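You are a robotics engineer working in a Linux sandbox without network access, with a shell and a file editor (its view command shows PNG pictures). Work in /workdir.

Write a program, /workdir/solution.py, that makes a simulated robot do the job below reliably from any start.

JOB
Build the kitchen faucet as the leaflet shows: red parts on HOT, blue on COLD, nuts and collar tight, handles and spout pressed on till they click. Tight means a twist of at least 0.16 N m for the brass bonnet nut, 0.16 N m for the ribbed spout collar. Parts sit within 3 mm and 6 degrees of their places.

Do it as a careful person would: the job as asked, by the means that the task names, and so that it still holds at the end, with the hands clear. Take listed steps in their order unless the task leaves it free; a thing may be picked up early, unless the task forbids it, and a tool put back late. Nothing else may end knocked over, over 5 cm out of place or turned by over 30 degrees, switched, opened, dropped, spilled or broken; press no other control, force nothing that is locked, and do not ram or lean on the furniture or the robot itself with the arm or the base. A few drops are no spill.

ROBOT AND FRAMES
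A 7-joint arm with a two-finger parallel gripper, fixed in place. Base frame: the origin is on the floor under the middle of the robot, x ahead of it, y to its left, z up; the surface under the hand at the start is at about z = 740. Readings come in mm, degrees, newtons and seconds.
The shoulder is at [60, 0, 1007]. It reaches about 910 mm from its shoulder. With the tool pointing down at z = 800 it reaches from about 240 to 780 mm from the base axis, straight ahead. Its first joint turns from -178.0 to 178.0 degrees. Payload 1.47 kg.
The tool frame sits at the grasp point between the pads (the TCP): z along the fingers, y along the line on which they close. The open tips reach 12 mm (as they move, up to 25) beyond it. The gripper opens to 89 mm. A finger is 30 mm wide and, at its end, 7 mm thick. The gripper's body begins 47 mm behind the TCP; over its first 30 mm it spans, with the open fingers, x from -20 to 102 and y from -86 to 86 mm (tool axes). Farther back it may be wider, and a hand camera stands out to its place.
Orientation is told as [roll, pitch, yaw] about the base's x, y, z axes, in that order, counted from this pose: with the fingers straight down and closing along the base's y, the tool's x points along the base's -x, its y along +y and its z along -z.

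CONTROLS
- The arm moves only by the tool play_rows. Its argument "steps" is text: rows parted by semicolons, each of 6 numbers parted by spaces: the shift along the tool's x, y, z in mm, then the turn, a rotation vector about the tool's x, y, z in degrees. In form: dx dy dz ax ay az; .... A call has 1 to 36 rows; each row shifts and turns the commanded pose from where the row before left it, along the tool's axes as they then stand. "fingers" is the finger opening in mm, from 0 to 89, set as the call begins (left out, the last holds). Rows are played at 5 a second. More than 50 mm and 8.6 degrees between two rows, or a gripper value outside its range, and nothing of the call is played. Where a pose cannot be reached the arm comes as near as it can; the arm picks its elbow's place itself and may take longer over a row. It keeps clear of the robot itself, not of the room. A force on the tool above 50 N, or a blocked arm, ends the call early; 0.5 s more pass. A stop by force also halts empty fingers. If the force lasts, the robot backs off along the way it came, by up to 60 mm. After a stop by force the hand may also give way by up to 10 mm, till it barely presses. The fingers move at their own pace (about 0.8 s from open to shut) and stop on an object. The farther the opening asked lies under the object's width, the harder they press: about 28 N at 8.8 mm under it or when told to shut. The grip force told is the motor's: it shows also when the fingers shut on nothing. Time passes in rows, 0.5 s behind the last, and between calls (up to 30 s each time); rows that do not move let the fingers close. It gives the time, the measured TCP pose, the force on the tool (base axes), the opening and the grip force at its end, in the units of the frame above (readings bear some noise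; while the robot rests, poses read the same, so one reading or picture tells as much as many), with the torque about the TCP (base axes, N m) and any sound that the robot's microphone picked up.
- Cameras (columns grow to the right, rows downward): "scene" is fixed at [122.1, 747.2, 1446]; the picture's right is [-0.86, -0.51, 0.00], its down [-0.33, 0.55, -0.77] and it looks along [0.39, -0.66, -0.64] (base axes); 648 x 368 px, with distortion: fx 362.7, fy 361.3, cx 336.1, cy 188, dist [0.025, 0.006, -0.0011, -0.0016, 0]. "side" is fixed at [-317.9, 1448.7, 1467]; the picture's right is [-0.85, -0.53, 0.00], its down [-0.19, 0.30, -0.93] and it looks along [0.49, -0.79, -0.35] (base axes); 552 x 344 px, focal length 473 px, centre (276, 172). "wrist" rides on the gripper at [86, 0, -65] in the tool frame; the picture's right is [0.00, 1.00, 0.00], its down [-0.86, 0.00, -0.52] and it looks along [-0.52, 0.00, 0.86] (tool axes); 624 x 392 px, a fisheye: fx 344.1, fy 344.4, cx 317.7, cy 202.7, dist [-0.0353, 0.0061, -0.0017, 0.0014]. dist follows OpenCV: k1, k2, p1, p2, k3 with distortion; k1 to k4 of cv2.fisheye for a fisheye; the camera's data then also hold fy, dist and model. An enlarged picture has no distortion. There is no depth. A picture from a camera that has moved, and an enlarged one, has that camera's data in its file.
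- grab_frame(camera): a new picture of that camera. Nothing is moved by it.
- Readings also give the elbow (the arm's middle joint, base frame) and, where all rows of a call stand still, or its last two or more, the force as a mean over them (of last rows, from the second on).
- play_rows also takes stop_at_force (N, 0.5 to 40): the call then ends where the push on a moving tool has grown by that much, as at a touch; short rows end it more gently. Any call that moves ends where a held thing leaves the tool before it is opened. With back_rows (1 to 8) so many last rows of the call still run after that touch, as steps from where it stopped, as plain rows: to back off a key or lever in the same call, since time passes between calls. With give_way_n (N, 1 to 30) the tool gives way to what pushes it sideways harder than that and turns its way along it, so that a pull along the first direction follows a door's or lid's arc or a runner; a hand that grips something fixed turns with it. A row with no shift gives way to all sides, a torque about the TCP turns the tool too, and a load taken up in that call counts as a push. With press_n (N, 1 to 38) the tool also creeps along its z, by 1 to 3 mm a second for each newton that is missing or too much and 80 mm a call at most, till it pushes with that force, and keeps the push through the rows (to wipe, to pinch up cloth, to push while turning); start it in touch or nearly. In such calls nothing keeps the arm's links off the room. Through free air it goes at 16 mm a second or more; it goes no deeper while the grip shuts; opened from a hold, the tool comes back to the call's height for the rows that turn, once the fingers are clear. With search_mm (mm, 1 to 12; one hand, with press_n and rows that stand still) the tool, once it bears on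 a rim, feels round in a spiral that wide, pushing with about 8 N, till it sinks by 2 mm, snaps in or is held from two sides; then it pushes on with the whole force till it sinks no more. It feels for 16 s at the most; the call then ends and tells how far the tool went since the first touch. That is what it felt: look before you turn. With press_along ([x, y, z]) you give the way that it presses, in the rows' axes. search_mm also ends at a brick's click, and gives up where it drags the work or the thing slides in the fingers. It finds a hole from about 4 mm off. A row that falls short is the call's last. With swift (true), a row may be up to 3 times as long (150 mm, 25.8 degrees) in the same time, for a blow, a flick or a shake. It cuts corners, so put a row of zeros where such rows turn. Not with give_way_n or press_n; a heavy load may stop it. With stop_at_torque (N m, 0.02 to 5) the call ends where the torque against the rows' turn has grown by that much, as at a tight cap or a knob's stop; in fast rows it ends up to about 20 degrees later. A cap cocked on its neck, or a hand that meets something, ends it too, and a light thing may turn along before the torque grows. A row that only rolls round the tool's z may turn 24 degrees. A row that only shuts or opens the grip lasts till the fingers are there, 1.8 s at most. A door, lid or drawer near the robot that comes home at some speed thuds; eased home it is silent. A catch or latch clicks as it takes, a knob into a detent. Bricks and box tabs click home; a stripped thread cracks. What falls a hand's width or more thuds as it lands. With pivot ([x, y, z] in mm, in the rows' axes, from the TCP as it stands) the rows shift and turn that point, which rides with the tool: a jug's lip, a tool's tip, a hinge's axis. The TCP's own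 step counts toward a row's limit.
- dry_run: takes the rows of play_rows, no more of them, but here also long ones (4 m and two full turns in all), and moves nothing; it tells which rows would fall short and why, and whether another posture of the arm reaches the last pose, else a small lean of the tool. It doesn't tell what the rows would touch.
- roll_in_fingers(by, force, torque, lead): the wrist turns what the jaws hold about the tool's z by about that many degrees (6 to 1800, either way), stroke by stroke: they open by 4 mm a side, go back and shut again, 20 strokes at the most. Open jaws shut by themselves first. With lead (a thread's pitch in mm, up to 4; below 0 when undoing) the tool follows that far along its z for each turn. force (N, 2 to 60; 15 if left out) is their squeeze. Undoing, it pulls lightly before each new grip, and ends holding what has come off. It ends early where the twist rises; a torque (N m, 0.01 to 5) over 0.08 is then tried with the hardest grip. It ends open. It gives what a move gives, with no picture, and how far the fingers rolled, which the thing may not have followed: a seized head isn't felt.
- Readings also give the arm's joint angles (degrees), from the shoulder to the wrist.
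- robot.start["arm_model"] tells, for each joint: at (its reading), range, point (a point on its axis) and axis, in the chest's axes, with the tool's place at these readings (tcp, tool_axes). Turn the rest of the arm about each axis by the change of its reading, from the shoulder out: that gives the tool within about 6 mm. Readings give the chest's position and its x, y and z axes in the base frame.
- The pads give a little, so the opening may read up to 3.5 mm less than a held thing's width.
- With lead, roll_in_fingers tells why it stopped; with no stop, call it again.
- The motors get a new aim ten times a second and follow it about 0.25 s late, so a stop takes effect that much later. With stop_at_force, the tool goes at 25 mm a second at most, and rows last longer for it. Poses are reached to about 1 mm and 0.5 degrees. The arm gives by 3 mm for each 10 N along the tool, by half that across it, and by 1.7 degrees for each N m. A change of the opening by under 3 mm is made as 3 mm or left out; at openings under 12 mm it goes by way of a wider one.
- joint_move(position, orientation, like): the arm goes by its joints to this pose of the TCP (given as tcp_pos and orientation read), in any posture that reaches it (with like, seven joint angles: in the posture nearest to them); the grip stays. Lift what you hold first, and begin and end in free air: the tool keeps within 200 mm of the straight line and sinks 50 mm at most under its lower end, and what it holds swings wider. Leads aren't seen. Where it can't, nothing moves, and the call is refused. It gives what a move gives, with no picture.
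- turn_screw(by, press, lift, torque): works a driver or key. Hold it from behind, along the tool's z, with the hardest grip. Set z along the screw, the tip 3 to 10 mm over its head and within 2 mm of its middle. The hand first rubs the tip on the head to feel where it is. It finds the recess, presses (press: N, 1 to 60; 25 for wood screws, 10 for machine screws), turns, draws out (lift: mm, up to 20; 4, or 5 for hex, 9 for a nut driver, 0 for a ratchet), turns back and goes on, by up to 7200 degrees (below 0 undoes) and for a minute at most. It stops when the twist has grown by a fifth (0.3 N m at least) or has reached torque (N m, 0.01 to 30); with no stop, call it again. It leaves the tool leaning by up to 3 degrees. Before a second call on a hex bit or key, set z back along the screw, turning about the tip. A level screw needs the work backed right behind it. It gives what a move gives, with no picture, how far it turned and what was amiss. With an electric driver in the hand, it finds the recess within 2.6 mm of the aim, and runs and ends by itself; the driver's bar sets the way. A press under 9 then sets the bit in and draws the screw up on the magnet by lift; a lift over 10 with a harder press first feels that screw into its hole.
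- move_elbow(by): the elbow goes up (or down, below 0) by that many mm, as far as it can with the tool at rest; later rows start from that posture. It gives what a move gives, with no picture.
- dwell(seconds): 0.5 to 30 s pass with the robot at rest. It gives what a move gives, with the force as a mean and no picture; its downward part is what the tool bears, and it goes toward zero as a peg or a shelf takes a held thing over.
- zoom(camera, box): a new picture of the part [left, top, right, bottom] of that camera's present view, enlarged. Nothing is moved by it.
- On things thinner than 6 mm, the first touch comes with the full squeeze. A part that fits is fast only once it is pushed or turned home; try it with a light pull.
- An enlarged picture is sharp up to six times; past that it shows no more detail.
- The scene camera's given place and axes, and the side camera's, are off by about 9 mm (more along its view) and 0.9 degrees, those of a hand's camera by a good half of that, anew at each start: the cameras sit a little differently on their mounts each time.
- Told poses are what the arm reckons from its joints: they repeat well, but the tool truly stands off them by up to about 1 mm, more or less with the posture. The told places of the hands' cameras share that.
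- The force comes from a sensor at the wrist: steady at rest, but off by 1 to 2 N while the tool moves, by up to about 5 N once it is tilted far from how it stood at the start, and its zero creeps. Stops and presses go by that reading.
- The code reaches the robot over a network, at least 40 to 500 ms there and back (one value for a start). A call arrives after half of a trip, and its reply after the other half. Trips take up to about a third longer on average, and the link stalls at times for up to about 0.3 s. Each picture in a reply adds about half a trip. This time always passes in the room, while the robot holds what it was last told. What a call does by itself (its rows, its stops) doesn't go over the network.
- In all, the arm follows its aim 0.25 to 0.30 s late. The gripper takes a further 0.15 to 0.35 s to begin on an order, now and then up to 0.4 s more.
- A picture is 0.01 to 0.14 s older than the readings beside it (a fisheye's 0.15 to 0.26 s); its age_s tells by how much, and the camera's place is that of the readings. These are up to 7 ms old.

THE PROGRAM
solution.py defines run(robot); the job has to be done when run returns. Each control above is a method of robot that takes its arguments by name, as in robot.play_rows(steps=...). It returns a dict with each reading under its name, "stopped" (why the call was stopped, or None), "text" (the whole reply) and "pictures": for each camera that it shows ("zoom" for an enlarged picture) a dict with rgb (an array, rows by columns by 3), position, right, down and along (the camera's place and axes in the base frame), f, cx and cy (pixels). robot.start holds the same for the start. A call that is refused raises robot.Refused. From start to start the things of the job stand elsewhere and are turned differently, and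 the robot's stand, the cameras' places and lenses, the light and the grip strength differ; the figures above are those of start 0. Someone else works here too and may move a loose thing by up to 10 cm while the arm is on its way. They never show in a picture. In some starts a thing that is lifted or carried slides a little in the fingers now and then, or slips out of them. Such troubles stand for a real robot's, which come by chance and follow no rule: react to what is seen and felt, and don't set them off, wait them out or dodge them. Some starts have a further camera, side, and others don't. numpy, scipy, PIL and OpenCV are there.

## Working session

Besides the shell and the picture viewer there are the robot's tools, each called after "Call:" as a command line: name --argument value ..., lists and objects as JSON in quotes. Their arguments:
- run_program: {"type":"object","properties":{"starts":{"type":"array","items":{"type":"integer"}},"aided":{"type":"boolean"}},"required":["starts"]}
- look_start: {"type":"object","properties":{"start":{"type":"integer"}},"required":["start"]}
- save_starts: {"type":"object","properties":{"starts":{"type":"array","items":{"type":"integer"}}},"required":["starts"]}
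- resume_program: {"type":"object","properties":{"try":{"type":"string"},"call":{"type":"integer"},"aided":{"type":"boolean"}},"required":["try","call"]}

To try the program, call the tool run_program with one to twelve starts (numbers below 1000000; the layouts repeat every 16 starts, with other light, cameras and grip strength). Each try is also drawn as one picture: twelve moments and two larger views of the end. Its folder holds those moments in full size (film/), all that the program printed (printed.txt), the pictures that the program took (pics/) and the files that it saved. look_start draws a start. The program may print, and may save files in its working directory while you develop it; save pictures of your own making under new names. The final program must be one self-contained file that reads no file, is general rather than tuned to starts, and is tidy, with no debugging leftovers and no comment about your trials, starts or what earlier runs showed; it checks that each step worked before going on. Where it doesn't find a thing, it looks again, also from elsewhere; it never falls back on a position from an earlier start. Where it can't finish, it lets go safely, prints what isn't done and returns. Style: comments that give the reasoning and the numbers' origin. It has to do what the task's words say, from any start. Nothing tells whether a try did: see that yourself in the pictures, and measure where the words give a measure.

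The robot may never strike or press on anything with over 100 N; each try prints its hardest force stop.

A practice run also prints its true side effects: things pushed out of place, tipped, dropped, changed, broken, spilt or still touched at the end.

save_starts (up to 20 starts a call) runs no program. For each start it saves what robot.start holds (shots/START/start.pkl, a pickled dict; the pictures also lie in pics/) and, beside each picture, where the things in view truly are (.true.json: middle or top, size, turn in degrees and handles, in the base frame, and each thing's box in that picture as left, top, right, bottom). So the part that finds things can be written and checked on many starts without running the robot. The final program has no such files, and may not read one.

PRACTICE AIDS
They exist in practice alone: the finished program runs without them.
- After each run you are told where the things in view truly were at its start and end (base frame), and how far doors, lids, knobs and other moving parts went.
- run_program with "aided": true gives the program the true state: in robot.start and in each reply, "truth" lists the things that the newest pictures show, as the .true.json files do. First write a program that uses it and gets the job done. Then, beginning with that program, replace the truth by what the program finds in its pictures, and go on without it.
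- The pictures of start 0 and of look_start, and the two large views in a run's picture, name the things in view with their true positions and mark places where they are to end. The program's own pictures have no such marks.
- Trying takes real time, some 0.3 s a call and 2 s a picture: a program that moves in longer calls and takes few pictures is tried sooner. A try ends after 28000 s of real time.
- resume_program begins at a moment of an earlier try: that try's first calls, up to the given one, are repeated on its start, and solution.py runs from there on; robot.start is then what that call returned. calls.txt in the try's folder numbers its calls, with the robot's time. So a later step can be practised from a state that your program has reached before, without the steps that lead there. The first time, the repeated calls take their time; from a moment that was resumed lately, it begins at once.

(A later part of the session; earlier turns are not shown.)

```bash
cd /workdir; cat dev/src/60_bench.py dev/src/70_grips.py
```

```text
# ---------------------------------------------------------------- knowing the bench

LOOSE_KINDS = ('plate', 'cartridge', 'nut', 'collar', 'bell', 'handle')


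class Bench:
    """What stands where, and the looking that finds it out."""

    def __init__(self, robot):
        self.arm = Arm(robot, self.solids)
        self.things = []
        self.level = NOMINAL_BENCH
        self.deck = self.hot_side = None
        self.holder = Thing('holder')
        self.mapped = False

    def blocks(self, without=()):
        held = self.arm.load and self.arm.load[0]
        blocks = [] if self.deck is None else placed(self.deck.frame, NEXT_WORKPLACE)
        return blocks + [b for thing in self.things for b in thing.blocks if thing is not held and thing not in without]

    def solids(self, without=()):
        # Until the tall things are mapped, all is taken to be as tall as the leaflet. After
        # that the bench is set 6 mm low, so that tips meant to be near it do not count as a hit.
        top = self.level + (-6 if self.mapped else SHAPES['leaflet'].height)
        return Solids(self.blocks(without) + [MAST, block((0, 0, top - 500), (3000, 3000, 500))])

    def go_to_see(self, target, distances, cost, blocks=()):
        """Moves the camera to where it sees a point; False if there is no such place."""
        for frame in itertools.islice(self.arm.viewpoints(target, distances, cost, blocks), 3):
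            with contextlib.suppress(Unreachable):
                self.arm.travel(frame, 89)
                return True
        return False

    def look_at(self, thing, frame, margin):
        """An enlarged picture of a thing; of the long plate only the part near the hand."""
        points = carry(frame, thing.shape.skin)
        near = length((points - self.arm.pose[:3, 3])[:, :2]) < 95
        if thing.kind == 'plate' and near.mean() > 0.4 and self.arm.pose[2, 3] < frame[2, 3] + 150:
            points = points[near]
        return self.arm.look(points + lattice((-margin, margin), (-margin, margin))[:, None])

    def find_deck(self):
        """Sweeps round the robot from high up until the deck shows."""
        arm = self.arm
        here = arm.polar(arm.pose)[1]
        arm.straight(pose(arm.from_polar([400, here, 1130, 0, 0, 0])[0, :3, 3], arm.pose[:3, :3]))
        arm.take_posture(arm.from_polar([400, here, 1130, 0, 22, 0])[0])
        for reach, pitch, first in ((400, 22, 0), (430, 36, 20), (340, 5, 0)):
            for azimuth in first + np.array([0, 40, -40, 80, -80]):
                arm.travel(arm.from_polar([reach, azimuth, 1130, 0, pitch, 0])[0], 89)
                score, frame, side = spot_deck(arm.look())
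                if score > 0.35 and self.calibrate(frame):
                    self.hot_side = side
                    return
        raise Missing('the deck was not found')

    def calibrate(self, frame):
        """Fits the deck's pose and the camera's mount together, from views turned and tilted against each other."""
        arm, shape, views, whole = self.arm, SHAPES['deck'], [], []
        mount, leeway = np.zeros(6), (20, 20, 20, 0, 0, 5)
        for wanted_heading, wanted_pitch in ((0, 30), (0, 0), (60, 45), (120, 15), (0, 60), (-60, 15), (-120, 0)):
            target = carry(frame, (-20, 0, 15))
            if not self.go_to_see(target, (300, 350, 400), lambda heading, pitch, back:
                                  0.5 * abs(heading - wanted_heading) + abs(pitch - wanted_pitch)):
                continue
            view = arm.look(carry(frame, lattice((-75, 30), (-140, 140), (0, 35))))
            views.append(view)
            # Each view is first matched by itself, since the mount's error may shift it by 15 mm.
            own, _ = search(shape, [view], turned(frame, spread(2, 1)),
                            lattice(spread(16, 2), spread(16, 2), spread(12, 4)), grain=2.5)
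            own, _ = fit(shape, [view], own, (5, 5, 8, 1, 1, 2), reaches=(2.5, 1.5, 1))
            if agreement(shape, [view], own, lattice())[0] < 0.35:
                views.pop()
                if not views:
                    return False
                continue
            view.matched = view.project(carry(own, shape.points))
            frame, mount = join_views(views, frame, mount)
            arm.mount = mount
            if len(views) % 2:
                whole.append(arm.look())
        if len(views) >= 4:
            frame, arm.mount = fit(shape, views, frame, leeway, reaches=(1.2, 0.8), mount=mount)
        if len(views) < 4 or agreement(shape, views, frame, lattice())[0] < 0.4:
            arm.mount = np.zeros(6)
            return False
        shifts = []
        for view in whole:
            view.set_mount(arm.mount)
            own = match(Thing('deck'), frame, [view], (), 5)
            shifts.append(view.project(own[:3, 3]) - view.project(frame[:3, 3]))
        arm.lens_shift = np.median(shifts, 0)
        trace('lens', np.array(shifts).ravel())
        self.deck = Thing('deck', frame)
        self.things = [self.deck]
        self.level = frame[2, 3] - DECK_HEIGHT
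        return True

    def calibrate_closely(self):
        """Refits the deck and the mount from just over the pipes.

        From afar, a fifth of a degree in the arm's reckoning already puts them over 1 mm off.
        Seen with the hand turned different ways, a pipe is found relative to the fingers' axis.
        """
        arm, frame, shape, views = self.arm, self.deck.frame, self.deck.shape, []
        for side, heading, pitch, height in ((1, -120, 0, 45), (1, 0, 0, 35), (1, 120, 0, 45), (0, 90, 0, 90), (0, 0, 30, 40),
                                             (0, 0, -25, 50), (-1, 120, 0, 45), (-1, 0, 0, 35), (-1, -120, 0, 45)):
            top = carry(frame, (0, side * VALVE_SPACING, MIDDLE_TOP))
            axes = tool_axes(bearing(top - arm.kinematics.shoulder) + heading, pitch)
            goal = pose(top - height * axes[:, 2], axes)
            if arm.clearance([goal], 89, self.solids())[0] > 6:
                arm.travel(goal, 89)
                views.append(arm.look(carry(frame, lattice((-60, 20), side * VALVE_SPACING + np.array((-25, 25)), (0, 35)))))
        blocks = self.blocks([self.deck])
        better, _ = search(shape, views, [frame], lattice(spread(4, 0.5), spread(4, 0.5)), blocks)
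        # The deck's height is kept: from straight above, it cannot be told from the camera's.
        better, mount = fit(shape, views, better, (3, 3, 0, 0, 0, 1), blocks, (1.5, 0.9, 0.6, 0.4), mount=arm.mount)
        trace('close calibration', len(views), (better - frame)[:3, 3], mount - arm.mount, mount, agreement(shape, views, better, lattice(), blocks, 0.4))
        if len(views) < 4 or agreement(shape, views, better, lattice(), blocks)[0] < 0.3:
            return
        arm.mount = mount
        for thing in self.things:       # all was seen from afar, with much the same error
            if thing.frame is not None:
                thing.frame = better @ inverse(frame) @ thing.frame

    def tour(self, stations, distances=(390, 440, 500, 560)):
        """Whole pictures of some spots (x, y), each from a given lean and side; all in the deck's frame."""
        views = []
        for x, y, lean, side in stations:
            target = carry(self.deck.frame, (x, y, -DECK_HEIGHT))
            way = self.deck.frame[:3, :3] @ turn('z', side) @ turn('y', lean) @ UP
            if self.go_to_see(target, distances, seen_from(way)):
                views.append(self.arm.look())
        return views

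    def survey(self, parts):
        """Maps the fixtures, then the loose parts."""
        leaflet, holder, spout = Thing('leaflet'), self.holder, next(p for p in parts if p.kind == 'spout')
        self.things += [leaflet, holder] + parts
        views = []
        for stations in TOURS:
            views += self.tour(stations)
            self.identify([thing for thing in (leaflet, holder) if thing.frame is None], views)
            if holder.frame is not None and spout.frame is None:
                self.find_spout(spout, views)
            self.mapped = all(thing.frame is not None for thing in (leaflet, holder, spout))
            self.identify([part for part in parts if part.frame is None and part is not spout], views)
            if not self.lost():
                return
        raise Missing('not found: ' + ', '.join(map(str, self.lost())))

    def lost(self):
        return [thing for thing in self.things if thing.frame is None]

    def loose(self):
        """The parts that stand on the bench at known places."""
        held = self.arm.load and self.arm.load[0]
        return [thing for thing in self.things if thing.kind in LOOSE_KINDS and thing.frame is not None
                and not thing.mounted and thing is not held]

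    def lose(self, thing):
        thing.frame, thing.last_seen, thing.mounted = None, thing.middle, False

    def take_stock(self, views, things):
        """Strikes off the map those things whose places the pictures show empty."""
        for thing in things:
            blocks = self.blocks([thing])
            clear = [view for view in views if length(view.eye - thing.middle) < 450 and
                     len(view.edges(thing.shape, thing.frame, blocks)[0]) > 0.6 * len(thing.shape.points)]
            if clear and not thing.fallen and merit(thing, match(thing, thing.frame, clear, blocks, 3), clear, blocks) < 0.7:
                trace('gone', thing)
                self.lose(thing)

    def seek(self):
        """Looks for the things that were moved or dropped: round where they were last, then all over."""
        views = []
        for stations, distances in self.search_plan():
            views += self.tour(stations, distances)
            self.take_stock(views, self.loose())
            for thing in self.lost():
                if thing.kind == 'spout':
                    self.find_spout(thing, views)
            self.identify([thing for thing in self.lost() if thing.kind != 'spout'], views, anyhow=True)
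            if not self.lost():
                return
        raise Missing('not found: ' + ', '.join(map(str, self.lost())))

    def search_plan(self):
        places = [carry(inverse(self.deck.frame), thing.last_seen)[:2] for thing in self.lost()]
        for x, y in places:
            yield ((x, y, 0, 0), (x, y, 35, 180)), (300, 350, 400, 460)
            yield ((x, y, 30, 90), (x, y, 30, 270)), (300, 350, 400, 460)
        for stations in TOURS:
            yield stations, (390, 440, 500, 560)

    def chart(self, views):
        return Chart(shifted(self.deck.frame, -DECK_HEIGHT * UP), 360, 540, views, self.blocks())

    def identify(self, wanted, views, anyhow=False):
        """Gives each wanted thing the best match in the pictures that no other thing explains.

        Where no match is good enough, the likely ones get a close look.
        anyhow: the things may have fallen over, which only a close look can tell.
        """
        if not views:
            return
        chart, blocks, matches = self.chart(views), self.blocks(), []
        for thing in {str(thing): thing for thing in wanted}.values():
            for rank, frame in enumerate(self.candidates(thing, chart)):
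                if not self.taken(thing, frame):
                    frame = match(thing, frame, views, blocks, 40 if thing.kind == 'leaflet' else 4)
                    score = merit(thing, frame, views, blocks)
                    if anyhow and thing.kind in FALLEN:
                        score = min(0.8 + 0.05 * (score - rank), 0.99)
                    matches.append((score, str(thing), frame))
        for score, name, frame in sorted(matches, key=lambda item: -item[0]):
            thing = next((thing for thing in wanted if str(thing) == name and thing.frame is None), None)
            if thing is None or score < 0.6 or self.taken(thing, frame):
                continue
            if score < 1 and thing.kind in LOOSE_KINDS:
                frame, score = self.check_closely(thing, frame)
            if score > 1:
                thing.frame = frame

    def check_closely(self, thing, frame):
        """Matches a thing in an enlarged picture from above. Returns its pose and the match's merit."""
        blocks, reach = self.blocks(), 16 if thing.kind in FALLEN else 6
        if not self.go_to_see(carry(frame, thing.shape.middle), (300, 350, 400, 460), seen_from(UP), blocks):
            return frame, 0.0
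        view = self.look_at(thing, frame, 2 * reach)
        frame, score = self.match_loose(thing, frame, view, reach)
        trace('checked', thing, view.number, frame[:2, 3], round(lean_of(frame)), round(score, 2))
        return frame, score

    def match_loose(self, thing, frame, view, reach):
        """A loose thing's pose near a rough one, standing or fallen over, and the match's merit."""
        blocks = self.blocks([thing])
        place = upright(*carry(frame, thing.shape.middle)[:2], self.level)
        frames = [match(thing, frame if lean_of(frame) < 20 else place, [view], blocks, reach)]
        if thing.kind in FALLEN:
            frames += match_fallen(thing, place, [view], blocks, reach)
        # Among so many poses a wrong one reaches 0.3 by chance; the right one reaches about 0.6.
        scores = [agreement(thing.shape, [view], frame, lattice(), blocks, 0.5)[0] for frame in frames]
        trace('   rests', np.array(scores))
        frame = frames[int(np.argmax(scores)) if max(scores) > 0.38 else 0]
        return frame, merit(thing, frame, [view], blocks)

    def candidates(self, thing, chart):
        if thing.colour:
            return chart.by_colour(thing.colour, round(thing.shape.paint[0][0, 2]), 5)
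        if thing.kind == 'leaflet':     # it faces the worker, as the deck's labels do
            behind = inverse(self.deck.frame)
            return [frame for frame in chart.by_edges(thing.shape, 30, spread(40, 1.25)) if (behind @ frame)[0, 3] > 0][:8]
        if thing.kind == 'holder':      # it is screwed to the bench, square to the deck
            return chart.by_edges(thing.shape, 4, (0, 90, 180, 270))
        return chart.by_edges(thing.shape, 5)

    def taken(self, thing, frame):
        """Whether the thing would cut into a known one there."""
        return Solids(self.blocks([thing])).distance(carry(frame, thing.shape.skin)).min() < -2

    def find_spout(self, spout, views):
        """It stands in the holder's hole, free to swivel, and leans toward its mouth."""
        blocks = self.blocks([self.holder])
        frames = [frame @ pose(axes=turn('y', 2)) for frame in turned(self.holder.frame, np.arange(0, 360, 2))]
        frame, _ = search(spout.shape, views, frames, lattice(), blocks, 2.5)
        frame, _ = fit(spout.shape, views, frame, (0.5, 0.5, 0, 0.3, 0.3, 4), blocks, (3, 2, 1))
        if merit(spout, frame, views, blocks) > 1:
            spout.frame = frame


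def join_views(views, frame, mount):
    """The deck's pose and the mount that best explain where each view shows the deck."""
    points = SHAPES['deck'].points

    def misses(values):
        now = carry(frame @ upright(*values[:4]), points[::8])
        for view in views:
            view.set_mount(values[4:])
        return np.concatenate([values[4:] / MOUNT_LEEWAY] + [(view.project(now) - view.matched[::8]).ravel() for view in views])

    values = least_squares(misses, np.r_[np.zeros(4), mount], loss='soft_l1', f_scale=2).x
    misses(values)
    return frame @ upright(*values[:4]), values[4:]


# Stations for Bench.tour. The first tour looks down all round the deck and under its front
# edge; the others are for what that one missed, from other places and sides.
TOURS = (((-140, 280, 0, 0), (-80, 0, 30, 180), (-140, -280, 0, 0), (130, -330, 0, 0), (130, 0, 0, 0), (130, 300, 0, 0)),
         ((0, 250, 30, 120), (-80, 100, 40, 150), (-80, -100, 40, 210), (0, -220, 30, 240), (100, -100, 20, 270), (100, 100, 20, 90)),
         ((250, 420, 15, 180), (-220, 420, 0, 0), (-230, 0, 0, 0), (-220, -420, 0, 0), (250, -420, 15, 180), (0, 0, 55, 180)))


# ---------------------------------------------------------------- choosing a grip

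class Grip:
    """One way to take a thing. hold: the tool's pose in the thing's frame."""

    def __init__(self, cost, width, point, heading, pitch, aside=0.0, spare=14.0, depth=None):
        """point: where the pads' lowest corner is to be; aside: how far off their middle the thing is held.

        With a depth, the point instead lies between the pads, that far behind their tips.
        """
        self.pitch, self.width, self.opening = pitch, width, width + spare
        # Fingers straight down slip least; a narrow opening or the pad's edge leave less room for error.
        self.cost = cost + abs(pitch) + 2 * abs(aside) + 2 * max(0, 14 - spare)
        sine, axes = math.sin(math.radians(pitch)), tool_axes(heading, pitch)
        if depth is None:
            # A tilted pad meets the thing near its low corner, so that as much of it as can be bears.
            across, depth = -10.5 * math.sin(math.radians(2 * pitch)), 0
            point = point + (15 * abs(sine) + across * sine) * UP + aside * turn('z', heading)[:, 0]
        else:
            across = -aside
        self.hold = pose(point - axes @ (across, 0, tip_reach(width) - depth), axes)
        self.way = self.reach = None        # the way out to free air, and its length


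PITCHES = (0, 10, -10, 20, -20, 30, -30, 40, -40, 50, 60)
ALL_ROUND = range(0, 360, 15)


def family(cost, width, point, headings, asides=(0,), pitches=PITCHES, spares=(14, 8), depth=None):
    return [Grip(cost, width, point, *rest, depth) for rest in itertools.product(headings, pitches, asides, spares)]


def on_gooseneck(x):
    return np.array([x, 0, SPOUT_STEM + math.sqrt(x * (2 * SPOUT_BEND - x))])


@functools.cache
def grips_for(kind, fallen=False):
    """Deep grips cost least, since a thing may slide down between the pads by 15 mm and more."""
    between, along = np.arange(45, 360, 90), np.arange(0, 360, 90)      # a handle's knobs
    if fallen:      # the hand leans one way to take it and the other way to stand it up
        slants = (30, -30, 40, -40, 50, -50, 60, -60, 70, -70, 89, -89)
        if kind == 'cartridge':
            return [grip for z in (24, 27) for grip in family(z, 20, z * UP, (0, 180), (-10, 10), slants[2:], depth=6)]
        return [grip for depth in (14, 10) for width, headings in ((45, between), (58, along))
                for grip in family(-3 * depth, width, HANDLE_HUB, headings, pitches=slants, depth=depth)]
    if kind == 'plate':
        return [grip for x in spread(30, 15) for grip in family(0.5 * abs(x), 56, (x, 0, 1.5), (0, 180), pitches=PITCHES[:5])]
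    if kind == 'spout':
        # Best by its bend, over its centre of mass at x = 36: held by the stem, it swings far round if it slips.
        return (family(0, 18, on_gooseneck(36), (0, 180), pitches=PITCHES[:7], spares=(24,), depth=26)
                + family(15, 18, on_gooseneck(24), (0, 180), pitches=PITCHES[:7], spares=(24,), depth=26)
                + family(70, 18, (4, 0, SPOUT_STEM), (0, 180), pitches=PITCHES[:7], spares=(24,))
                + family(40, 18, (0, 0, 100), ALL_ROUND, (7,), (45, 60, 75), (24,)))
    if kind == 'cartridge':     # by its neck; all below that goes into the pipe
        return family(0, 16, (0, 0, 29), ALL_ROUND, spread(10, 5))
    if kind == 'nut':           # by its flats, or less well a little askew
        flats = np.arange(0, 360, 60)
        return (family(0, 34, (0, 0, 1.5), flats, spread(10, 5))
                + family(30, 35.5, (0, 0, 1.5), np.r_[flats - 12, flats + 12], spread(10, 5), spares=(11,)))
    if kind == 'handle':        # with two knobs on the two edges of each pad, else by the ends of two knobs
        return (family(0, 45, HANDLE_HUB, between, pitches=PITCHES[:5], depth=17)
                + family(20, 45, HANDLE_HUB, between, pitches=PITCHES[:1], depth=7)
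                + family(20, 45, HANDLE_HUB, between, pitches=PITCHES[1:3], depth=10)
                + family(20, 58, HANDLE_HUB, along, spread(5, 5), depth=15)
                + family(45, 58, HANDLE_HUB, along, spread(5, 5), depth=7)
                + family(45, 58, HANDLE_HUB, np.r_[along - 12, along + 12], spread(5, 5), depth=15)
                + family(70, 58, HANDLE_HUB, np.r_[along - 12, along + 12], spread(5, 5), PITCHES[:5], depth=7)
                + family(100, 58, HANDLE_HUB, np.r_[along - 12, along, along + 12], spread(10, 5), PITCHES[:3], depth=4.5))
    width = {'collar': 38, 'bell': 49}[kind]
    return (family(0, width, (0, 0, 2.5), ALL_ROUND, spread(10, 5))
            + family(30, width, (0, 0, 16), ALL_ROUND, spread(10, 5), spares=(8,)))


def grips_on_pipe(kind):
    """For turning and pushing a handle or the spout: from straight above, over its axis.

    The spout is taken so deep that the palm is 4 mm over its bend. The pads slide at about
    25 N, and then the palm pushes on.
    """
    if kind == 'spout':
        return family(0, 18, (4, 0, SPOUT_STEM - 18), (0, 180), pitches=(0,), spares=(24,))
    return [grip for grip in grips_for(kind) if grip.cost == 0]


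def hook_for(heading, pitch):
    """The shut fingers, leaning, with their low corner 7 mm deep in the plate's middle hole.

    At that depth the corner is about 16 by 14 mm across, in a hole of 29 mm.
    """
    hook, axes = Grip(0, 0, (0, 0, 0), heading, pitch, spare=0), tool_axes(heading, pitch)
    middle = 7 / math.tan(math.radians(2 * pitch))      # of that section, from the corner
    hook.hold = pose(5 * UP - middle * turn('z', heading)[:, 0] - axes @ (-15, 0, tip_reach(0)), axes)
    return hook
```

```bash
cd /workdir; cat dev/src/80_hand.py
```

```text
# ---------------------------------------------------------------- taking and setting down

SAFE_HEIGHT = 80.0      # over the bench; the tallest loose part is 62 mm high
SPOUT_LIFT = 75.0       # its spigot is 37 mm long
SQUEEZE = 12.0          # mm under a thing's width; 8.8 already give the full 28 N


class Hand(Bench):
    """Takes things up, sets them down and makes room for that."""

    def __init__(self, robot):
        super().__init__(robot)
        self.opening = 89.0     # to which the fingers open when they let go
        self.reserved = []      # blocks over parts of the bench that are to stay free

    def choose_grip(self, thing, seats=(), without=()):
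        """The cheapest grip that has room where the thing stands and at one of the seats; else None."""
        arm, solids, best = self.arm, self.solids([thing, *without]), (np.inf, None)
        for grip in sorted(grips_for(thing.kind, thing.fallen), key=lambda grip: grip.cost):
            if grip.cost >= best[0]:
                break
            tool = thing.frame @ grip.hold
            room = arm.room([tool], grip.opening, solids)[0]
            if room < 1.5 or lowest_point(tool, grip.width) < self.level + 1:
                continue
            room = min(room, arm.room([tool], grip.width, solids)[0])
            cost = grip.cost + arm.strain(tool) + 0.03 * abs(arm.polar(tool)[3])
            if cost + 6 * max(0, 6 - room) >= best[0] or not arm.kinematics.solve([tool])[1][0]:
                continue
            room = min(room, self.way_out(thing, grip, solids))
            cost += 6 * max(0, 6 - room)
            if room > 1.5 and cost < best[0]:
                eye = carry(shifted(tool, grip.reach * grip.way), CAMERA_PLACE)
                cost += 20 * solids.hide(carry(thing.frame, thing.shape.points), eye).mean()
                cost += min([self.seat_cost(grip.hold, grip.opening, seat, solids) for seat in seats] or [0])
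                if cost < best[0]:
                    best = cost, grip
        trace('grip', thing, round(best[0], 1), best[1] and (best[1].pitch, best[1].width, best[1].opening, best[1].cost))
        return best[1]

    def way_out(self, thing, grip, solids):
        """Picks the straight way between the grip and free air. Returns the room along it."""
        arm, tool, best = self.arm, thing.frame @ grip.hold, -np.inf
        if thing.kind == 'spout':
            # It leaves its hole along its stem. From aside, the hand has to come in under its bend.
            lift = SPOUT_LIFT * thing.frame[:3, 2]
            grip.way, grip.reach = (unit(lift), SPOUT_LIFT) if grip.pitch < 45 else (-tool[:3, 2], 60.0)
            frames = [shifted(tool, share * grip.reach * grip.way) for share in np.linspace(0, 1, 5)]
            room = arm.clearance(frames + [shifted(tool, lift)], grip.opening, solids).min()
            return room if grip.pitch < 45 else min(room, arm.room(frames, grip.opening, Solids(thing.blocks)).min())
        # The way may lean along the pads: with the hand, or a little against it, out from under an edge.
        pitch = arm.polar(tool)[4]
        back = unit(tool[:3, 0] * (1, 1, 0)) * (1 if pitch < -1 else -1)
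        for lean in np.radians(sorted({0, round(abs(pitch)), 25, 45}) + [10, -10]):
            way = math.cos(lean) * UP + math.sin(lean) * back
            frames = [shifted(tool, share * SAFE_HEIGHT / way[2] * way) for share in np.linspace(0, 1, 9)]
            # The thing may stand in touch with something, but must not be drawn into it.
            gaps = [solids.distance(carry(frame @ inverse(grip.hold), thing.shape.skin)).min() for frame in frames]
            room = min(arm.clearance(frames, grip.opening, solids).min(), min(gaps[1:]) + max(0, 3 - gaps[0]))
            if room > best + 0.5:
                best, grip.way, grip.reach = room, way, SAFE_HEIGHT / way[2]
            if room > 5:
                break
        return best

    def seat_cost(self, hold, opening, seat, solids):
        """What it costs to bring a thing down onto a seat with this hold; inf if it cannot be done."""
        arm, tool = self.arm, seat @ hold
        room = arm.room([tool], opening, solids)[0]
        if room > 1 and arm.strain(tool) < 15 and lowest_point(tool, opening - 8) > self.level + 1:
            room = min(room, arm.clearance([shifted(tool, z * UP) for z in (0, 30, 75)], opening, solids).min())
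            if room > 1:
                return arm.strain(tool) + 0.05 * abs(arm.polar(tool)[3]) + 3 * max(0, 4 - room) + 3 * lean_of(seat)
        return np.inf

    def best_seat(self, seats):
        """The seat that suits the thing as it is held now."""
        hold, solids = inverse(self.arm.load[1]), self.solids()
        costs = [self.seat_cost(hold, self.opening, seat, solids) for seat in seats]
        if np.isinf(min(costs)):
            raise Unreachable(f'no room to set the {self.arm.load[0]} down')
        return seats[int(np.argmin(costs))]

    def still_there(self, thing):
        """Refits a thing in a close picture. It may have been moved since it was seen."""
        view, blocks = self.look_at(thing, thing.frame, 8), self.blocks([thing])
        if len(view.edges(thing.shape, thing.frame, blocks)[0]) < 0.3 * len(thing.shape.points):
            trace('hidden', thing)
            return True                 # hidden from here; the grip will tell
        if thing.kind == 'spout':
            frame = match_spout(thing.frame, [view], blocks)
            score = merit(thing, frame, [view], blocks)
        else:
            frame, score = self.match_loose(thing, thing.frame, view, 5)
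        trace('close', thing, view.number, round(score, 2), (inverse(thing.frame) @ frame)[:3, 3], round(apart(thing.frame, frame)[1], 1))
        if score > 0.8:
            thing.frame = frame
        return score > 0.8

    def approach(self, thing, choose):
        """Goes over the thing, and makes sure that it and its neighbours are where the map has them."""
        arm = self.arm
        for _ in range(6):
            grip, expected = choose(), thing.frame
            if grip is None:
                raise Unreachable(f'no grip for the {thing}')
            self.way_out(thing, grip, self.solids([thing]))
            arm.travel(shifted(thing.frame @ grip.hold, grip.reach * grip.way), grip.opening)
            near = [other for other in self.loose() if other is not thing and length(other.middle - thing.middle) < 200]
            if near:
                self.take_stock([arm.look()], near)
            if not self.still_there(thing):
                self.lose(thing)
            if self.lost():
                self.seek()
            elif np.all(np.array(apart(expected, thing.frame)) < (2, 5)):
                return grip
        raise Trouble(f'the {thing} does not keep its place')

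    def reach_in(self, thing, grip):
        """From over the thing down into the grip's pose, stopping at any touch.

        Someone may move the thing at the last moment, and a light part tips over before a touch
        is felt. So it is looked at once more, just before the tips pass its top.
        """
        arm, tool = self.arm, thing.frame @ grip.hold
        free = shifted(tool, grip.reach * grip.way)
        arm.settle(free, within=1.0)
        over = (carry(thing.frame, thing.shape.skin)[:, 2].max() + 5 - lowest_point(tool, grip.opening)) / max(grip.way[2], 0.1)
        if over < grip.reach and not thing.mounted:
            expected = thing.frame
            if arm.straight(shifted(tool, over * grip.way), stop_at_force=LIGHT_TOUCH) or not self.still_there(thing) \
                    or np.any(np.array(apart(thing.frame, expected)) > (3, 8)):
                arm.straight(free)
                raise Trouble(f'the {thing} is not where it was')
            tool = shifted(tool, (thing.frame - expected)[:3, 3])
        if arm.straight(tool, stop_at_force=LIGHT_TOUCH) and apart(arm.pose, tool)[0] > 3:
            arm.straight(free)
            raise Trouble(f'the hand met something on its way to the {thing}')
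        arm.settle(tool, within=0.8)

    def grasp(self, thing, grip):
        """From over the thing, reaches in and shuts the fingers on it."""
        arm = self.arm
        self.reach_in(thing, grip)
        arm.fingers(max(0, grip.width - SQUEEZE))
        gap = arm.gap
        if not -4.5 < gap - grip.width < 3:
            arm.fingers(grip.opening)
            arm.straight(shifted(arm.pose, grip.reach * grip.way))
            raise Trouble(f'the fingers stopped at {gap} mm, which is not the {thing}')
        # The pads have drawn it to their middle.
        planned, hold = inverse(grip.hold), inverse(arm.pose) @ thing.frame
        arm.load = thing, pose((hold[0, 3], planned[1, 3], hold[2, 3]), planned[:3, :3])
        self.opening = grip.opening

    def take(self, thing, seats=()):
        """Lifts a thing into free air with a grip that suits one of the seats."""
        arm = self.arm
        grip = self.approach(thing, lambda: self.choose_grip(thing, seats))
        self.grasp(thing, grip)
        start, tare = arm.pose, arm.force
        free = shifted(start, SPOUT_LIFT * thing.frame[:3, 2] if thing.kind == 'spout' else grip.reach * grip.way)
        for _ in range(6):
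            if not arm.straight(free, stop_at_force=10):
                break
            # A jolt in the fingers ends a lift too. A side load pries the spout fast in its hole; it is eased.
            load = arm.force - tare
            trace('lift stopped', load)
            if length(load) > 25:
                break
            ease = 0.25 * load * (1, 1, 0) * (length(load[:2]) > 2)
            arm.straight(shifted(arm.pose, ease))
            free = shifted(free, ease)
        stuck = apart(arm.pose, free)[0] > 10
        # What has slid far may hang by little. It is put back and taken anew, if the hand has room for that.
        slid = not stuck and self.measure_load() > 8 and thing.kind != 'spout'
        back = thing.frame @ inverse(arm.load[1])
        if stuck or slid and arm.clearance([back], grip.opening, self.solids())[0] > 0:
            arm.straight(shifted(back, 4 * UP), stop_at_force=LIGHT_TOUCH)
            arm.push(arm.pose, 3, arm.pose[2, 3] - 8)
            self.let_go(thing.frame)
            raise Trouble(f'the {thing} ' + ('did not come up' if stuck else 'slid in the fingers'))

    def measure_load(self):
        """Fits the held thing's pose in the fingers, where it may have slid. Returns how far it had."""
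        arm = self.arm
        thing, hold = arm.load
        view, blocks = self.look_at(thing, arm.pose @ hold, 10), self.blocks()
        was = view.tool @ hold
        frame = match_held(thing, was, view, blocks)
        trace_hold(thing, view, frame, was, merit(thing, frame, [view], blocks))
        if merit(thing, frame, [view], blocks) < 0.6:
            return 0.0                  # glare or the like; the touch will tell
        arm.load = thing, inverse(view.tool) @ frame
        ends = lattice(spread(100, 100) if thing.kind == 'plate' else (0,), (0,), (0, thing.shape.height))
        return length(carry(frame, ends) - carry(was, ends)).max()

    def hold_at(self, frame):
        """Brings the held thing's foot exactly to a pose near by."""
        arm = self.arm
        thing, hold = arm.load
        ends = lattice((-VALVE_SPACING, VALVE_SPACING) if thing.kind == 'plate' else (0,))
        arm.straight(frame @ inverse(hold), stop_at_force=LIGHT_TOUCH)
        arm.settle(frame @ inverse(hold), carry(hold, ends))

    def bring_over(self, seats, rise):
        """Carries the held thing to `rise` over the best of the seats, and returns that seat."""
        arm = self.arm
        seat = self.best_seat(seats)
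        arm.travel(shifted(seat, (rise + 15) * UP) @ inverse(arm.load[1]))
        for _ in range(4):
            if self.measure_load() > 2.5:
                seat = self.best_seat([seat] if len(seats) == 1 else seats)
                arm.travel(shifted(seat, (rise + 15) * UP) @ inverse(arm.load[1]))
            else:
                break
        self.hold_at(shifted(seat, rise * UP))
        return seat

    def let_go(self, frame, rise=SAFE_HEIGHT):
        """Opens and backs away; the thing is then taken to be at `frame`."""
        arm = self.arm
        arm.load[0].frame, arm.load = frame, None
        arm.fingers(self.opening)
        arm.withdraw(rise)

    def free_spots(self, thing):
        """Places on the bench with much room round them, where the hand gets at a thing from above.

        The spout stands only in its holder.
        """
        if thing.kind == 'spout':
            return turned(self.holder.frame, (-90, 0, 90, 180))
        bench = shifted(self.deck.frame, -DECK_HEIGHT * UP)
        grid = lattice(np.arange(BENCH_FRONT + 40, 130, 15), np.arange(BENCH_END + 60, 380, 15))
        points = carry(bench, grid)
        solids = Solids(self.blocks([thing]) + self.reserved)
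        # The hand is wider higher up, so tall things count from farther off.
        room = np.min([solids.each(points + z * UP).min(0) - extra for z, extra in ((10, 0), (70, 35), (130, 60))], 0)
        reach = length((points - self.arm.kinematics.shoulder)[:, :2])
        worth = np.minimum(room, 65) - 0.3 * np.maximum(0, np.abs(reach - 490) - 140) - 0.02 * length(points - self.arm.pose[:3, 3])
        # A part that falls bounces or rolls some 50 mm, so the bench's edges are shunned.
        worth -= 0.5 * np.maximum(0, 85 - np.minimum(grid[:, 0] - BENCH_FRONT, grid[:, 1] - BENCH_END))
        spots = []
        for index in np.argsort(-worth):
            if room[index] > 35 and len(spots) < 3 and all(length(points[index] - spot) > 60 for spot in spots):
                spots.append(points[index])
        yaws = (90, 270) if thing.kind == 'plate' else range(0, 360, 45)
        seats = [pose(spot, bench[:3, :3] @ turn('z', yaw)) for spot in spots for yaw in yaws]
        if thing.fallen:        # it may have to be laid across the line of reach before it can be stood up
            lying = inverse(upright(*thing.middle[:2], self.level, bearing(thing.frame[:3, 2]))) @ thing.frame
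            seats += [upright(*spot, bearing(spot - self.arm.kinematics.shoulder) + side) @ lying
                      for spot in spots for side in (90, -90)]
        return seats

    def set_down(self):
        """Stands the held thing on a free spot of the bench."""
        arm = self.arm
        rise = 40 if arm.load[0].kind == 'spout' else 8
        seat = self.bring_over(self.free_spots(arm.load[0]), rise)
        arm.push(arm.pose, 3, arm.pose[2, 3] - rise - 8)
        self.let_go(seat)

    def move_aside(self, thing):
        trace('moving aside', thing)
        self.take(thing, self.free_spots(thing))
        self.set_down()

    def make_room(self, thing, seats):
        """Sees to it that the thing can be taken with a grip that suits the seats."""
        for _ in range(5):
            if self.choose_grip(thing, seats):
                return
            if thing.kind == 'plate':
                self.draw_out(thing, seats)
                continue
            # Either it is first stood somewhere else, or up to three neighbours are.
            goals = seats if thing.kind == 'spout' else seats + self.free_spots(thing)
            near = sorted((other for other in self.loose() if other is not thing),
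                          key=lambda other: length(other.middle - thing.middle))[:3]
            groups = (group for count in range(4) for group in itertools.combinations(near, count))
            group = next((group for group in groups if self.choose_grip(thing, goals, group)), None)
            if group is None:
                break
            self.move_aside(next((other for other in group if self.choose_grip(other)), thing))
        self.lose(thing)        # a fresh look may show it otherwise
        raise Trouble(f'there is no room to take the {thing}')

    # A plate that lies close along the deck leaves no room for the far finger. It is
    # drawn out first, with a corner of the shut fingertips hooked into its middle hole.

    def choose_hook(self, plate, shift, without=()):
        """The hook with the most room all along the drag, or None; and that room."""
        arm, solids, best = self.arm, self.solids([plate, *without]), (1.5, None)
        for heading, pitch in itertools.product(spread(45, 15), (30, 40, 50)):
            hook = hook_for(yaw_of(self.deck.frame) - yaw_of(plate.frame) + heading, pitch)
            frames = [shifted(plate.frame @ hook.hold, share * shift) for share in np.linspace(0, 1, 5)]
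            frames += [shifted(frames[-1], 40 * UP)]
            if arm.room(frames, 0, solids).min() > best[0]:
                room = min(8, arm.clearance(frames, 0, solids).min(), self.way_out(plate, hook, solids) + 2)
                room -= 0.02 * (abs(heading) + pitch - 30) + 0.1 * max(map(arm.strain, frames))
                best = max(best, (room, hook), key=lambda item: item[0])
        return best[1]

    def plan_drag(self, plate, seats):
        """The shift that frees the plate and disturbs the fewest parts, and those parts."""
        start, others = plate.frame, [thing for thing in self.loose() if thing is not plate]
        fixed, plans = self.solids([plate] + others), []
        outline_now = carry(start, plate.shape.skin) + 3 * UP
        for x, y in itertools.product(range(-10, -131, -10), spread(80, 20)):
            shift = self.deck.frame[:3, :3] @ (x, y, 0)
            if carry(inverse(self.deck.frame), start[:3, 3] + shift)[0] < BENCH_FRONT + 45:
                continue
            swept = np.vstack([outline_now + share * shift for share in np.linspace(0, 1, 8)[1:]])

            def in_the_way(solids):
                return solids.distance(swept).min() < min(6, solids.distance(outline_now).min() - 0.5)

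            if not in_the_way(fixed):
                hit = [thing for thing in others if in_the_way(Solids(thing.blocks))]
                plans.append((length(shift) + 200 * len(hit), shift, hit))
        try:
            for spare in (0, 1, 2):     # so many more of the nearest parts may have to make room for the hand
                for _, shift, hit in sorted(plans, key=lambda plan: plan[0]):
                    # The plate lags behind the hook by the play in its hole.
                    plate.frame = shifted(start, shift - 12 * unit(shift))
                    rest = sorted((thing for thing in others if thing not in hit), key=lambda thing: length(thing.middle - plate.middle))
                    hit = hit + rest[:spare]
                    if self.choose_grip(plate, seats, hit):
                        plate.frame = start
                        if self.choose_hook(plate, shift, hit):
                            return shift, hit
        finally:
            plate.frame = start
        raise Trouble('the plate cannot be drawn out')

    def draw_out(self, plate, seats):
        arm = self.arm
        shift, in_the_way = self.plan_drag(plate, seats)
        trace('drag', shift, [str(t) for t in in_the_way])
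        self.reserved = [b for share in (0, 0.5, 1) for b in placed(shifted(plate.frame, share * shift), plate.shape.blocks)]
        for thing in in_the_way:
            self.move_aside(thing)
        self.reserved, planned_from = [], plate.frame
        hook = self.approach(plate, lambda: self.choose_hook(plate, shift))
        if in_the_way and self.plan_drag(plate, seats)[1] or apart(planned_from, plate.frame)[0] > 5:
            return                      # things stand otherwise by now; it is planned anew
        self.reach_in(plate, hook)
        before = arm.pose
        arm.straight(shifted(before, shift), step=5, stop_at_force=10)
        went = (arm.pose - before)[:3, 3] * (1, 1, 0)
        arm.straight(shifted(arm.pose, -2 * unit(went)))
        plate.frame = shifted(plate.frame, went - min(6, length(went)) * unit(went))
        arm.straight(shifted(arm.pose, 20 * unit(UP - arm.pose[:3, 2])))
        arm.withdraw(SAFE_HEIGHT)
        views, blocks = [arm.look()], self.blocks([plate])
        frame, _ = search(plate.shape, views, turned(plate.frame, spread(20, 1)), lattice(spread(8, 2), spread(8, 2)), blocks, 2)
        frame = match(plate, frame, views, blocks)
        trace('dragged', round(merit(plate, frame, views, blocks), 2), (frame - plate.frame)[:3, 3], apart(frame, plate.frame))
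        if merit(plate, frame, views, blocks) > 0.8:
            plate.frame = frame
        else:
            self.lose(plate)
            self.seek()
```

```bash
cd /workdir; cat dev/src/90_job.py
```

```text
# ---------------------------------------------------------------- the job

# Heights of a part's foot over the deck, in mm, as felt and seen:
#   clear: above all that is already on its pipe        entry: its close fit begins
#   taken: a light push gets it this low only if it has entered
#   rest: it stays there when pushed on with `force`    home: finished
# yaws: how it may be turned against the deck.
Fitting = collections.namedtuple('Fitting', 'clear entry taken rest home force yaws')
ANY_YAW = range(0, 360, 30)
FITTINGS = {'plate': Fitting(36, 36, 3, -0.5, -0.5, 3, (90, 270)),
            'cartridge': Fitting(34, 34, 31.3, 7, 7, 26, ANY_YAW),
            'nut': Fitting(70, 44, 35.5, 29, 24.3, 6, ANY_YAW),
            'collar': Fitting(36, 36, 20, 16.3, 11.5, 6, ANY_YAW),
            'bell': Fitting(70, 46, 14, 11.3, 11.3, 6, ANY_YAW),
            'handle': Fitting(70, 70, 58, 52.2, 50.9, 6, range(0, 360, 90)),
            'spout': Fitting(45, 45, 18, 9.2, 8.3, 6, (180,))}

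# Where a part is tried next if it does not go in: x and y in mm, yaw in degrees.
# The closest fit, a nut on its cartridge, has 0.7 mm of play.
TRIES = [(0, 0, 0)] + [(*(radius * turn('z', angle)[:2, 0]), 0.3 * (-1) ** index)
                       for radius, angles in ((0.9, (0, 180, 90, 270)), (1.7, (45, 225, 135, 315)), (2.1, (0, 180, 90, 270)))
                       for index, angle in enumerate(angles)]

TIGHT = 0.27        # N m; well over the 0.16 asked, and under the 0.45 at which the pads slip on the collar
THREAD = 1080       # degrees from where a thread catches to its seat


class Job(Hand):
    def __init__(self, robot):
        super().__init__(robot)
        # In the leaflet's order, each with the side that it goes on: 1 is HOT, -1 is COLD.
        self.steps = [(Thing(kind, colour=colour), side) for kind, colour, side in (
            ('plate', None, 0), ('cartridge', 'red', 1), ('cartridge', 'blue', -1),
            ('nut', None, 1), ('nut', None, -1), ('collar', None, 0), ('bell', None, 1), ('bell', None, -1),
            ('spout', None, 0), ('handle', 'red', 1), ('handle', 'blue', -1))]
        self.done, self.clicked = [], []
        self.axis_shifts = collections.defaultdict(lambda: np.zeros(3))     # felt while screwing, by pipe

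    def build(self):
        self.find_deck()
        self.survey([part for part, _ in self.steps])
        self.calibrate_closely()
        trace_ck(self, 'survey')
        self.assemble()

    def assemble(self):
        for part, side in self.steps:
            if part not in self.done:
                part.post = side * self.hot_side * VALVE_SPACING
                self.fit_part(part)
                self.done.append(part)
                trace_ck(self, 'step%d' % len(self.done))

    def fit_part(self, part):
        for attempt in range(8):
            try:
                if self.arm.load and (self.arm.load[0] is not part or attempt % 2 == 0):
                    self.set_down()
                if self.lost():
                    self.seek()
                if not part.mounted:
                    self.mount(part)
                return self.finish(part)
            except Trouble as trouble:
                trace_fail(self)
                if attempt == 7 or isinstance(trouble, Missing):
                    raise
                print(f'{part}: {trouble}; trying again')

    def seat(self, part, height, yaw=0.0):
        return shifted(self.deck.frame @ upright(0, part.post, height, yaw), self.axis_shifts[part.post])

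    def height(self, frame):
        return frame[2, 3] - self.deck.frame[2, 3]

    def mount(self, part):
        """Brings the part onto its pipe, as far as the grip that carries it can push it."""
        arm, fitting = self.arm, FITTINGS[part.kind]
        seats = [self.seat(part, fitting.rest, yaw) for yaw in fitting.yaws]
        if not arm.load:
            self.make_room(part, seats)
            self.take(part, seats)
        seat = self.bring_over(seats, fitting.clear + 5 - fitting.rest)
        clicks = arm.clicks
        for count, (x, y, yaw) in enumerate(TRIES):
            if count % 2:
                self.measure_load()
            self.hold_at(seat @ upright(x, y, fitting.entry + 2.5 - fitting.rest, yaw))
            line, hold = arm.pose, arm.load[1]
            floor = line[2, 3] - self.height(line @ hold) + fitting.rest - 5
            trace_line(self, part)
            foot = self.height(arm.push(line, min(fitting.force, 8), floor - 5) @ hold)
            trace('foot', part, count, round(foot, 1))
            if foot < fitting.taken:
                break
            arm.straight(line)
        if not fitting.rest - 9 < foot < fitting.taken:     # far under its rest, it has missed the pipe
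            arm.straight(shifted(line, (fitting.clear + 20 - fitting.entry) * UP))
            raise Trouble('it does not go on')
        if fitting.force > 8:
            foot = self.height(arm.push(line, fitting.force, floor) @ hold)
            trace('pushed', part, round(foot, 1), arm.clicks - clicks)
        if arm.clicks > clicks:
            self.clicked.append(part)
        part.mounted = True
        self.let_go(shifted(seat, max(0, foot - fitting.rest) * UP))

    def inspect(self, part):
        """Fits the part on its pipe in a close picture. Returns how far over its home it stands.

        Where the picture is unclear, what was felt last stands.
        """
        fitting, shape = FITTINGS[part.kind], part.shape
        view, blocks = self.look_at(part, part.frame, 10), self.blocks([part])
        if part.kind == 'spout':        # seen along its stem, it shows its turn but not its height
            frame = match_spout(part.frame, [view], blocks)
            frame = upright(*part.frame[:3, 3], yaw_of(frame)) if merit(part, frame, [view], blocks) > 1 else part.frame
        else:
            yaws = spread(shape.period / 2, 5) if shape.period in (60, 90) else (0,)
            heights = np.arange(fitting.home - 3, fitting.entry + 3, 0.7) - self.height(part.frame)
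            frame, _ = search(shape, [view], turned(part.frame, yaws), lattice(spread(1, 1), spread(1, 1), heights), blocks)
            frame, _ = fit(shape, [view], frame, (0.5, 0.5, 3, 0, 0, 5 if shape.period else 0), blocks, (1.5, 0.8, 0.5))
        trace('inspect', part, view.number, round(merit(part, frame, [view], blocks), 2), (inverse(self.seat(part, 0)) @ frame)[:3, 3], round(yaw_of(inverse(self.deck.frame) @ frame), 1))
        if merit(part, frame, [view], blocks) > 0.75:
            part.frame = shifted(pose(self.seat(part, 0)[:3, 3], frame[:3, :3]), self.height(frame) * UP)
        return self.height(part.frame) - fitting.home

    def askew(self, part):
        """By how many degrees a handle or the spout is turned from its place in the leaflet."""
        if part.kind not in ('handle', 'spout'):
            return 0.0
        return wrap(yaw_of(inverse(self.deck.frame) @ part.frame) - FITTINGS[part.kind].yaws[0], part.shape.period)

    def finish(self, part):
        """Gets a mounted part home, and checks that it is there."""
        over = self.inspect(part)
        if part not in self.clicked and (abs(self.askew(part)) > 2.5 or part.kind == 'spout'):
            self.set_square(part)
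            over = self.inspect(part)
        if part not in self.clicked and abs(self.askew(part)) > 4:      # once it has clicked, it cannot be turned
            raise Trouble(f'it stands {self.askew(part):.0f} degrees askew')
        if part.kind in ('nut', 'collar'):
            self.screw(part)
            over = self.inspect(part)
        elif part.kind == 'cartridge' and over > 1.5 or part.kind == 'handle' and part not in self.clicked:
            self.press(part)
            over = self.inspect(part)
        if part.kind in ('handle', 'spout') and part not in self.clicked:
            problem = 'it has not clicked'
        elif over > 2.5 and part not in self.clicked:
            problem = f'it stands {over:.0f} mm too high'
        else:
            return
        # It is taken up and set on anew, unless its thread has caught.
        part.mounted = part.kind in ('nut', 'collar') and self.height(part.frame) < FITTINGS[part.kind].taken
        raise Trouble(problem)

    def set_square(self, part):
        """Takes hold of a handle or the spout on its pipe, from straight above, and turns it square.

        The spout is pushed home in this grip too, since its top is not over its stem.
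        """
        arm, solids, clicks = self.arm, self.solids([part]), self.arm.clicks
        square = part.frame @ upright(0, 0, 0, -self.askew(part))
        grip = min(grips_on_pipe(part.kind), key=lambda grip: self.seat_cost(grip.hold, grip.opening, part.frame, solids))
        self.way_out(part, grip, solids)
        arm.travel(shifted(part.frame @ grip.hold, grip.reach * grip.way), grip.opening)
        self.grasp(part, grip)
        line = square @ grip.hold
        if abs(self.askew(part)) > 1:
            arm.straight(line, stop_at_torque=0.2)
            trace('turned square', part, round(self.askew(part), 1), arm.stopped, arm.twist)
        if part.kind == 'spout' and part not in self.clicked:
            trace_line(self, part)
            arm.push(line, 43, line[2, 3] - 25, lambda: arm.clicks > clicks)
        if arm.clicks > clicks:
            self.clicked.append(part)
        self.let_go(square)

    def upright_poses(self, part, tips, gap, headings):
        """The hand upright over the part's pipe, with its tips at that height; and its room in each pose."""
        place = self.seat(part, tips + tip_reach(gap))[:3, 3]
        frames = [pose(place, tool_axes(heading)) for heading in headings]
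        rooms = self.arm.clearance(frames, gap, self.solids([part]))
        wound = np.abs([self.arm.polar(frame)[3] for frame in frames])
        return frames, np.where(wound < 160, np.minimum(rooms, 10) - 0.01 * wound, -np.inf)

    def press(self, part):
        """Presses on the part's top with the shut fingertips."""
        arm, clicks = self.arm, self.arm.clicks
        frames, rooms = self.upright_poses(part, self.height(part.frame) + part.shape.height + 5, 0, range(0, 360, 15))
        line = frames[int(np.argmax(rooms))]
        arm.travel(shifted(line, 20 * UP), 0)
        arm.straight(line, stop_at_force=LIGHT_TOUCH)
        arm.settle(line)
        trace_line(self, part)
        foot = self.height(arm.push(line, 43, line[2, 3] - 35, lambda: arm.clicks > clicks)) - tip_reach(0) - part.shape.height
        trace('pressed', part, round(foot, 1), arm.clicks - clicks)
        part.frame = shifted(part.frame, (foot - self.height(part.frame)) * UP)
        if arm.clicks > clicks:
            self.clicked.append(part)
        arm.withdraw(50)
        arm.fingers(50)

    def screw(self, part):
        """Turns a nut or the collar down in strokes, until it stands the full twist."""
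        arm = self.arm
        width, tips = (34, 28) if part.kind == 'nut' else (38, 24)
        opening = width + 12            # clears the nut's corners, 39 across
        # The nut's flats come round every 60 degrees, so strokes begin there and are a multiple of that.
        headings = yaw_of(part.frame) + np.arange(0, 360, 10)
        frames, rooms = self.upright_poses(part, tips, opening, headings)
        room, stroke, first = max((min(rooms[first - k] for k in range(stroke // 10 + 2)) + stroke / 30, stroke, first)
                                  for stroke in (60, 120, 180) for first in range(0, 36, 6 if part.kind == 'nut' else 1))
        if room - stroke / 30 < 0:
            raise Trouble('there is no room to turn it')
        start, axis = frames[first], frames[first][:3, 3].copy()
        arm.travel(shifted(start, 60 * UP), opening)
        if arm.straight(start, stop_at_force=LIGHT_TOUCH):
            arm.withdraw(SAFE_HEIGHT)
            raise Trouble('the hand met something on its way down')
        turned_by, tight = 0.0, False
        while not tight and turned_by < 2 * THREAD:
            arm.settle(start, within=0.6)
            tare, tare_twist = arm.force, arm.twist
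            arm.fingers(width - SQUEEZE)
            before, pull = arm.pose, arm.force - tare
            stopped = arm.roll(stroke, 20, press_n=4, stop_at_torque=TIGHT) or arm.twist - tare_twist > TIGHT / 2
            # The part's pull on the fingers tells where its axis truly is.
            pull = 0.06 * (pull + arm.force - tare) + 0.25 * (before + arm.pose - 2 * start)[:3, 3]
            trace('stroke', stroke, round(arm.twist - tare_twist, 2), arm.gap, arm.force - tare, (arm.pose - start)[:3, 3], stopped)
            tight = bool(stopped) and self.tighten(tare_twist)
            went = wrap(arm.polar(before)[3] - arm.polar(arm.pose)[3] - stroke / 2) + stroke / 2
            arm.fingers(opening)
            turned_by += max(went, 30)
            if not tight:
                start = shifted(start, np.clip(pull, -0.7, 0.7) * (1, 1, 0) * (not stopped))
                if stopped and part.kind == 'nut':      # the flats now stand otherwise
                    start = pose(start[:3, 3], turn('z', -wrap(went, 60)) @ start[:3, :3])
                arm.roll(arm.polar(arm.pose)[3] - arm.polar(start)[3])
        trace('screwed', part, round(turned_by), start[:3, 3] - axis)
        self.axis_shifts[part.post] += 0.7 * (start[:3, 3] - axis)
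        arm.withdraw(SAFE_HEIGHT)
        if not tight:
            raise Trouble('it does not get tight')
        part.frame = shifted(part.frame, (FITTINGS[part.kind].home - self.height(part.frame)) * UP * (turned_by > 0.9 * THREAD))

    def tighten(self, tare):
        """Twists on in small steps, till the full twist is read at rest.

        A fast stroke springs back from its stop, which may undo the thread a little.
        """
        arm, twists = self.arm, []
        for _ in range(20):
            twists.append(arm.twist - tare)
            if twists[-1] >= TIGHT:
                break
            # Pads and wrist give 3 to 14 degrees for each N m; before the seat, the thread turns freely.
            arm.roll(0.5 if twists[-1] > 0.06 else 1.0)
        trace('tighten', np.array(twists), arm.gap)
        return twists[-1] > 0.8 * TIGHT

    def stand_clear(self):
        """Lets go of what is held, and takes the hand up and away from the work."""
        arm = self.arm
        if arm.load:
            self.set_down()
        arm.travel(arm.from_polar([400, arm.polar(arm.pose)[1], 1130, 0, 0, 0])[0], 89)


def run(robot):
    job = make_job(robot)
    try:
        job.build()
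    except Trouble as trouble:
        trace_fail(job)
        print(f'stopped: {trouble}')
    try:
        job.stand_clear()
    except Trouble as trouble:
        print(f'could not stand clear: {trouble}')
    left = [str(part) for part, _ in job.steps if part not in job.done]
    print('not done: ' + ', '.join(left) if left else 'the faucet is built')
```

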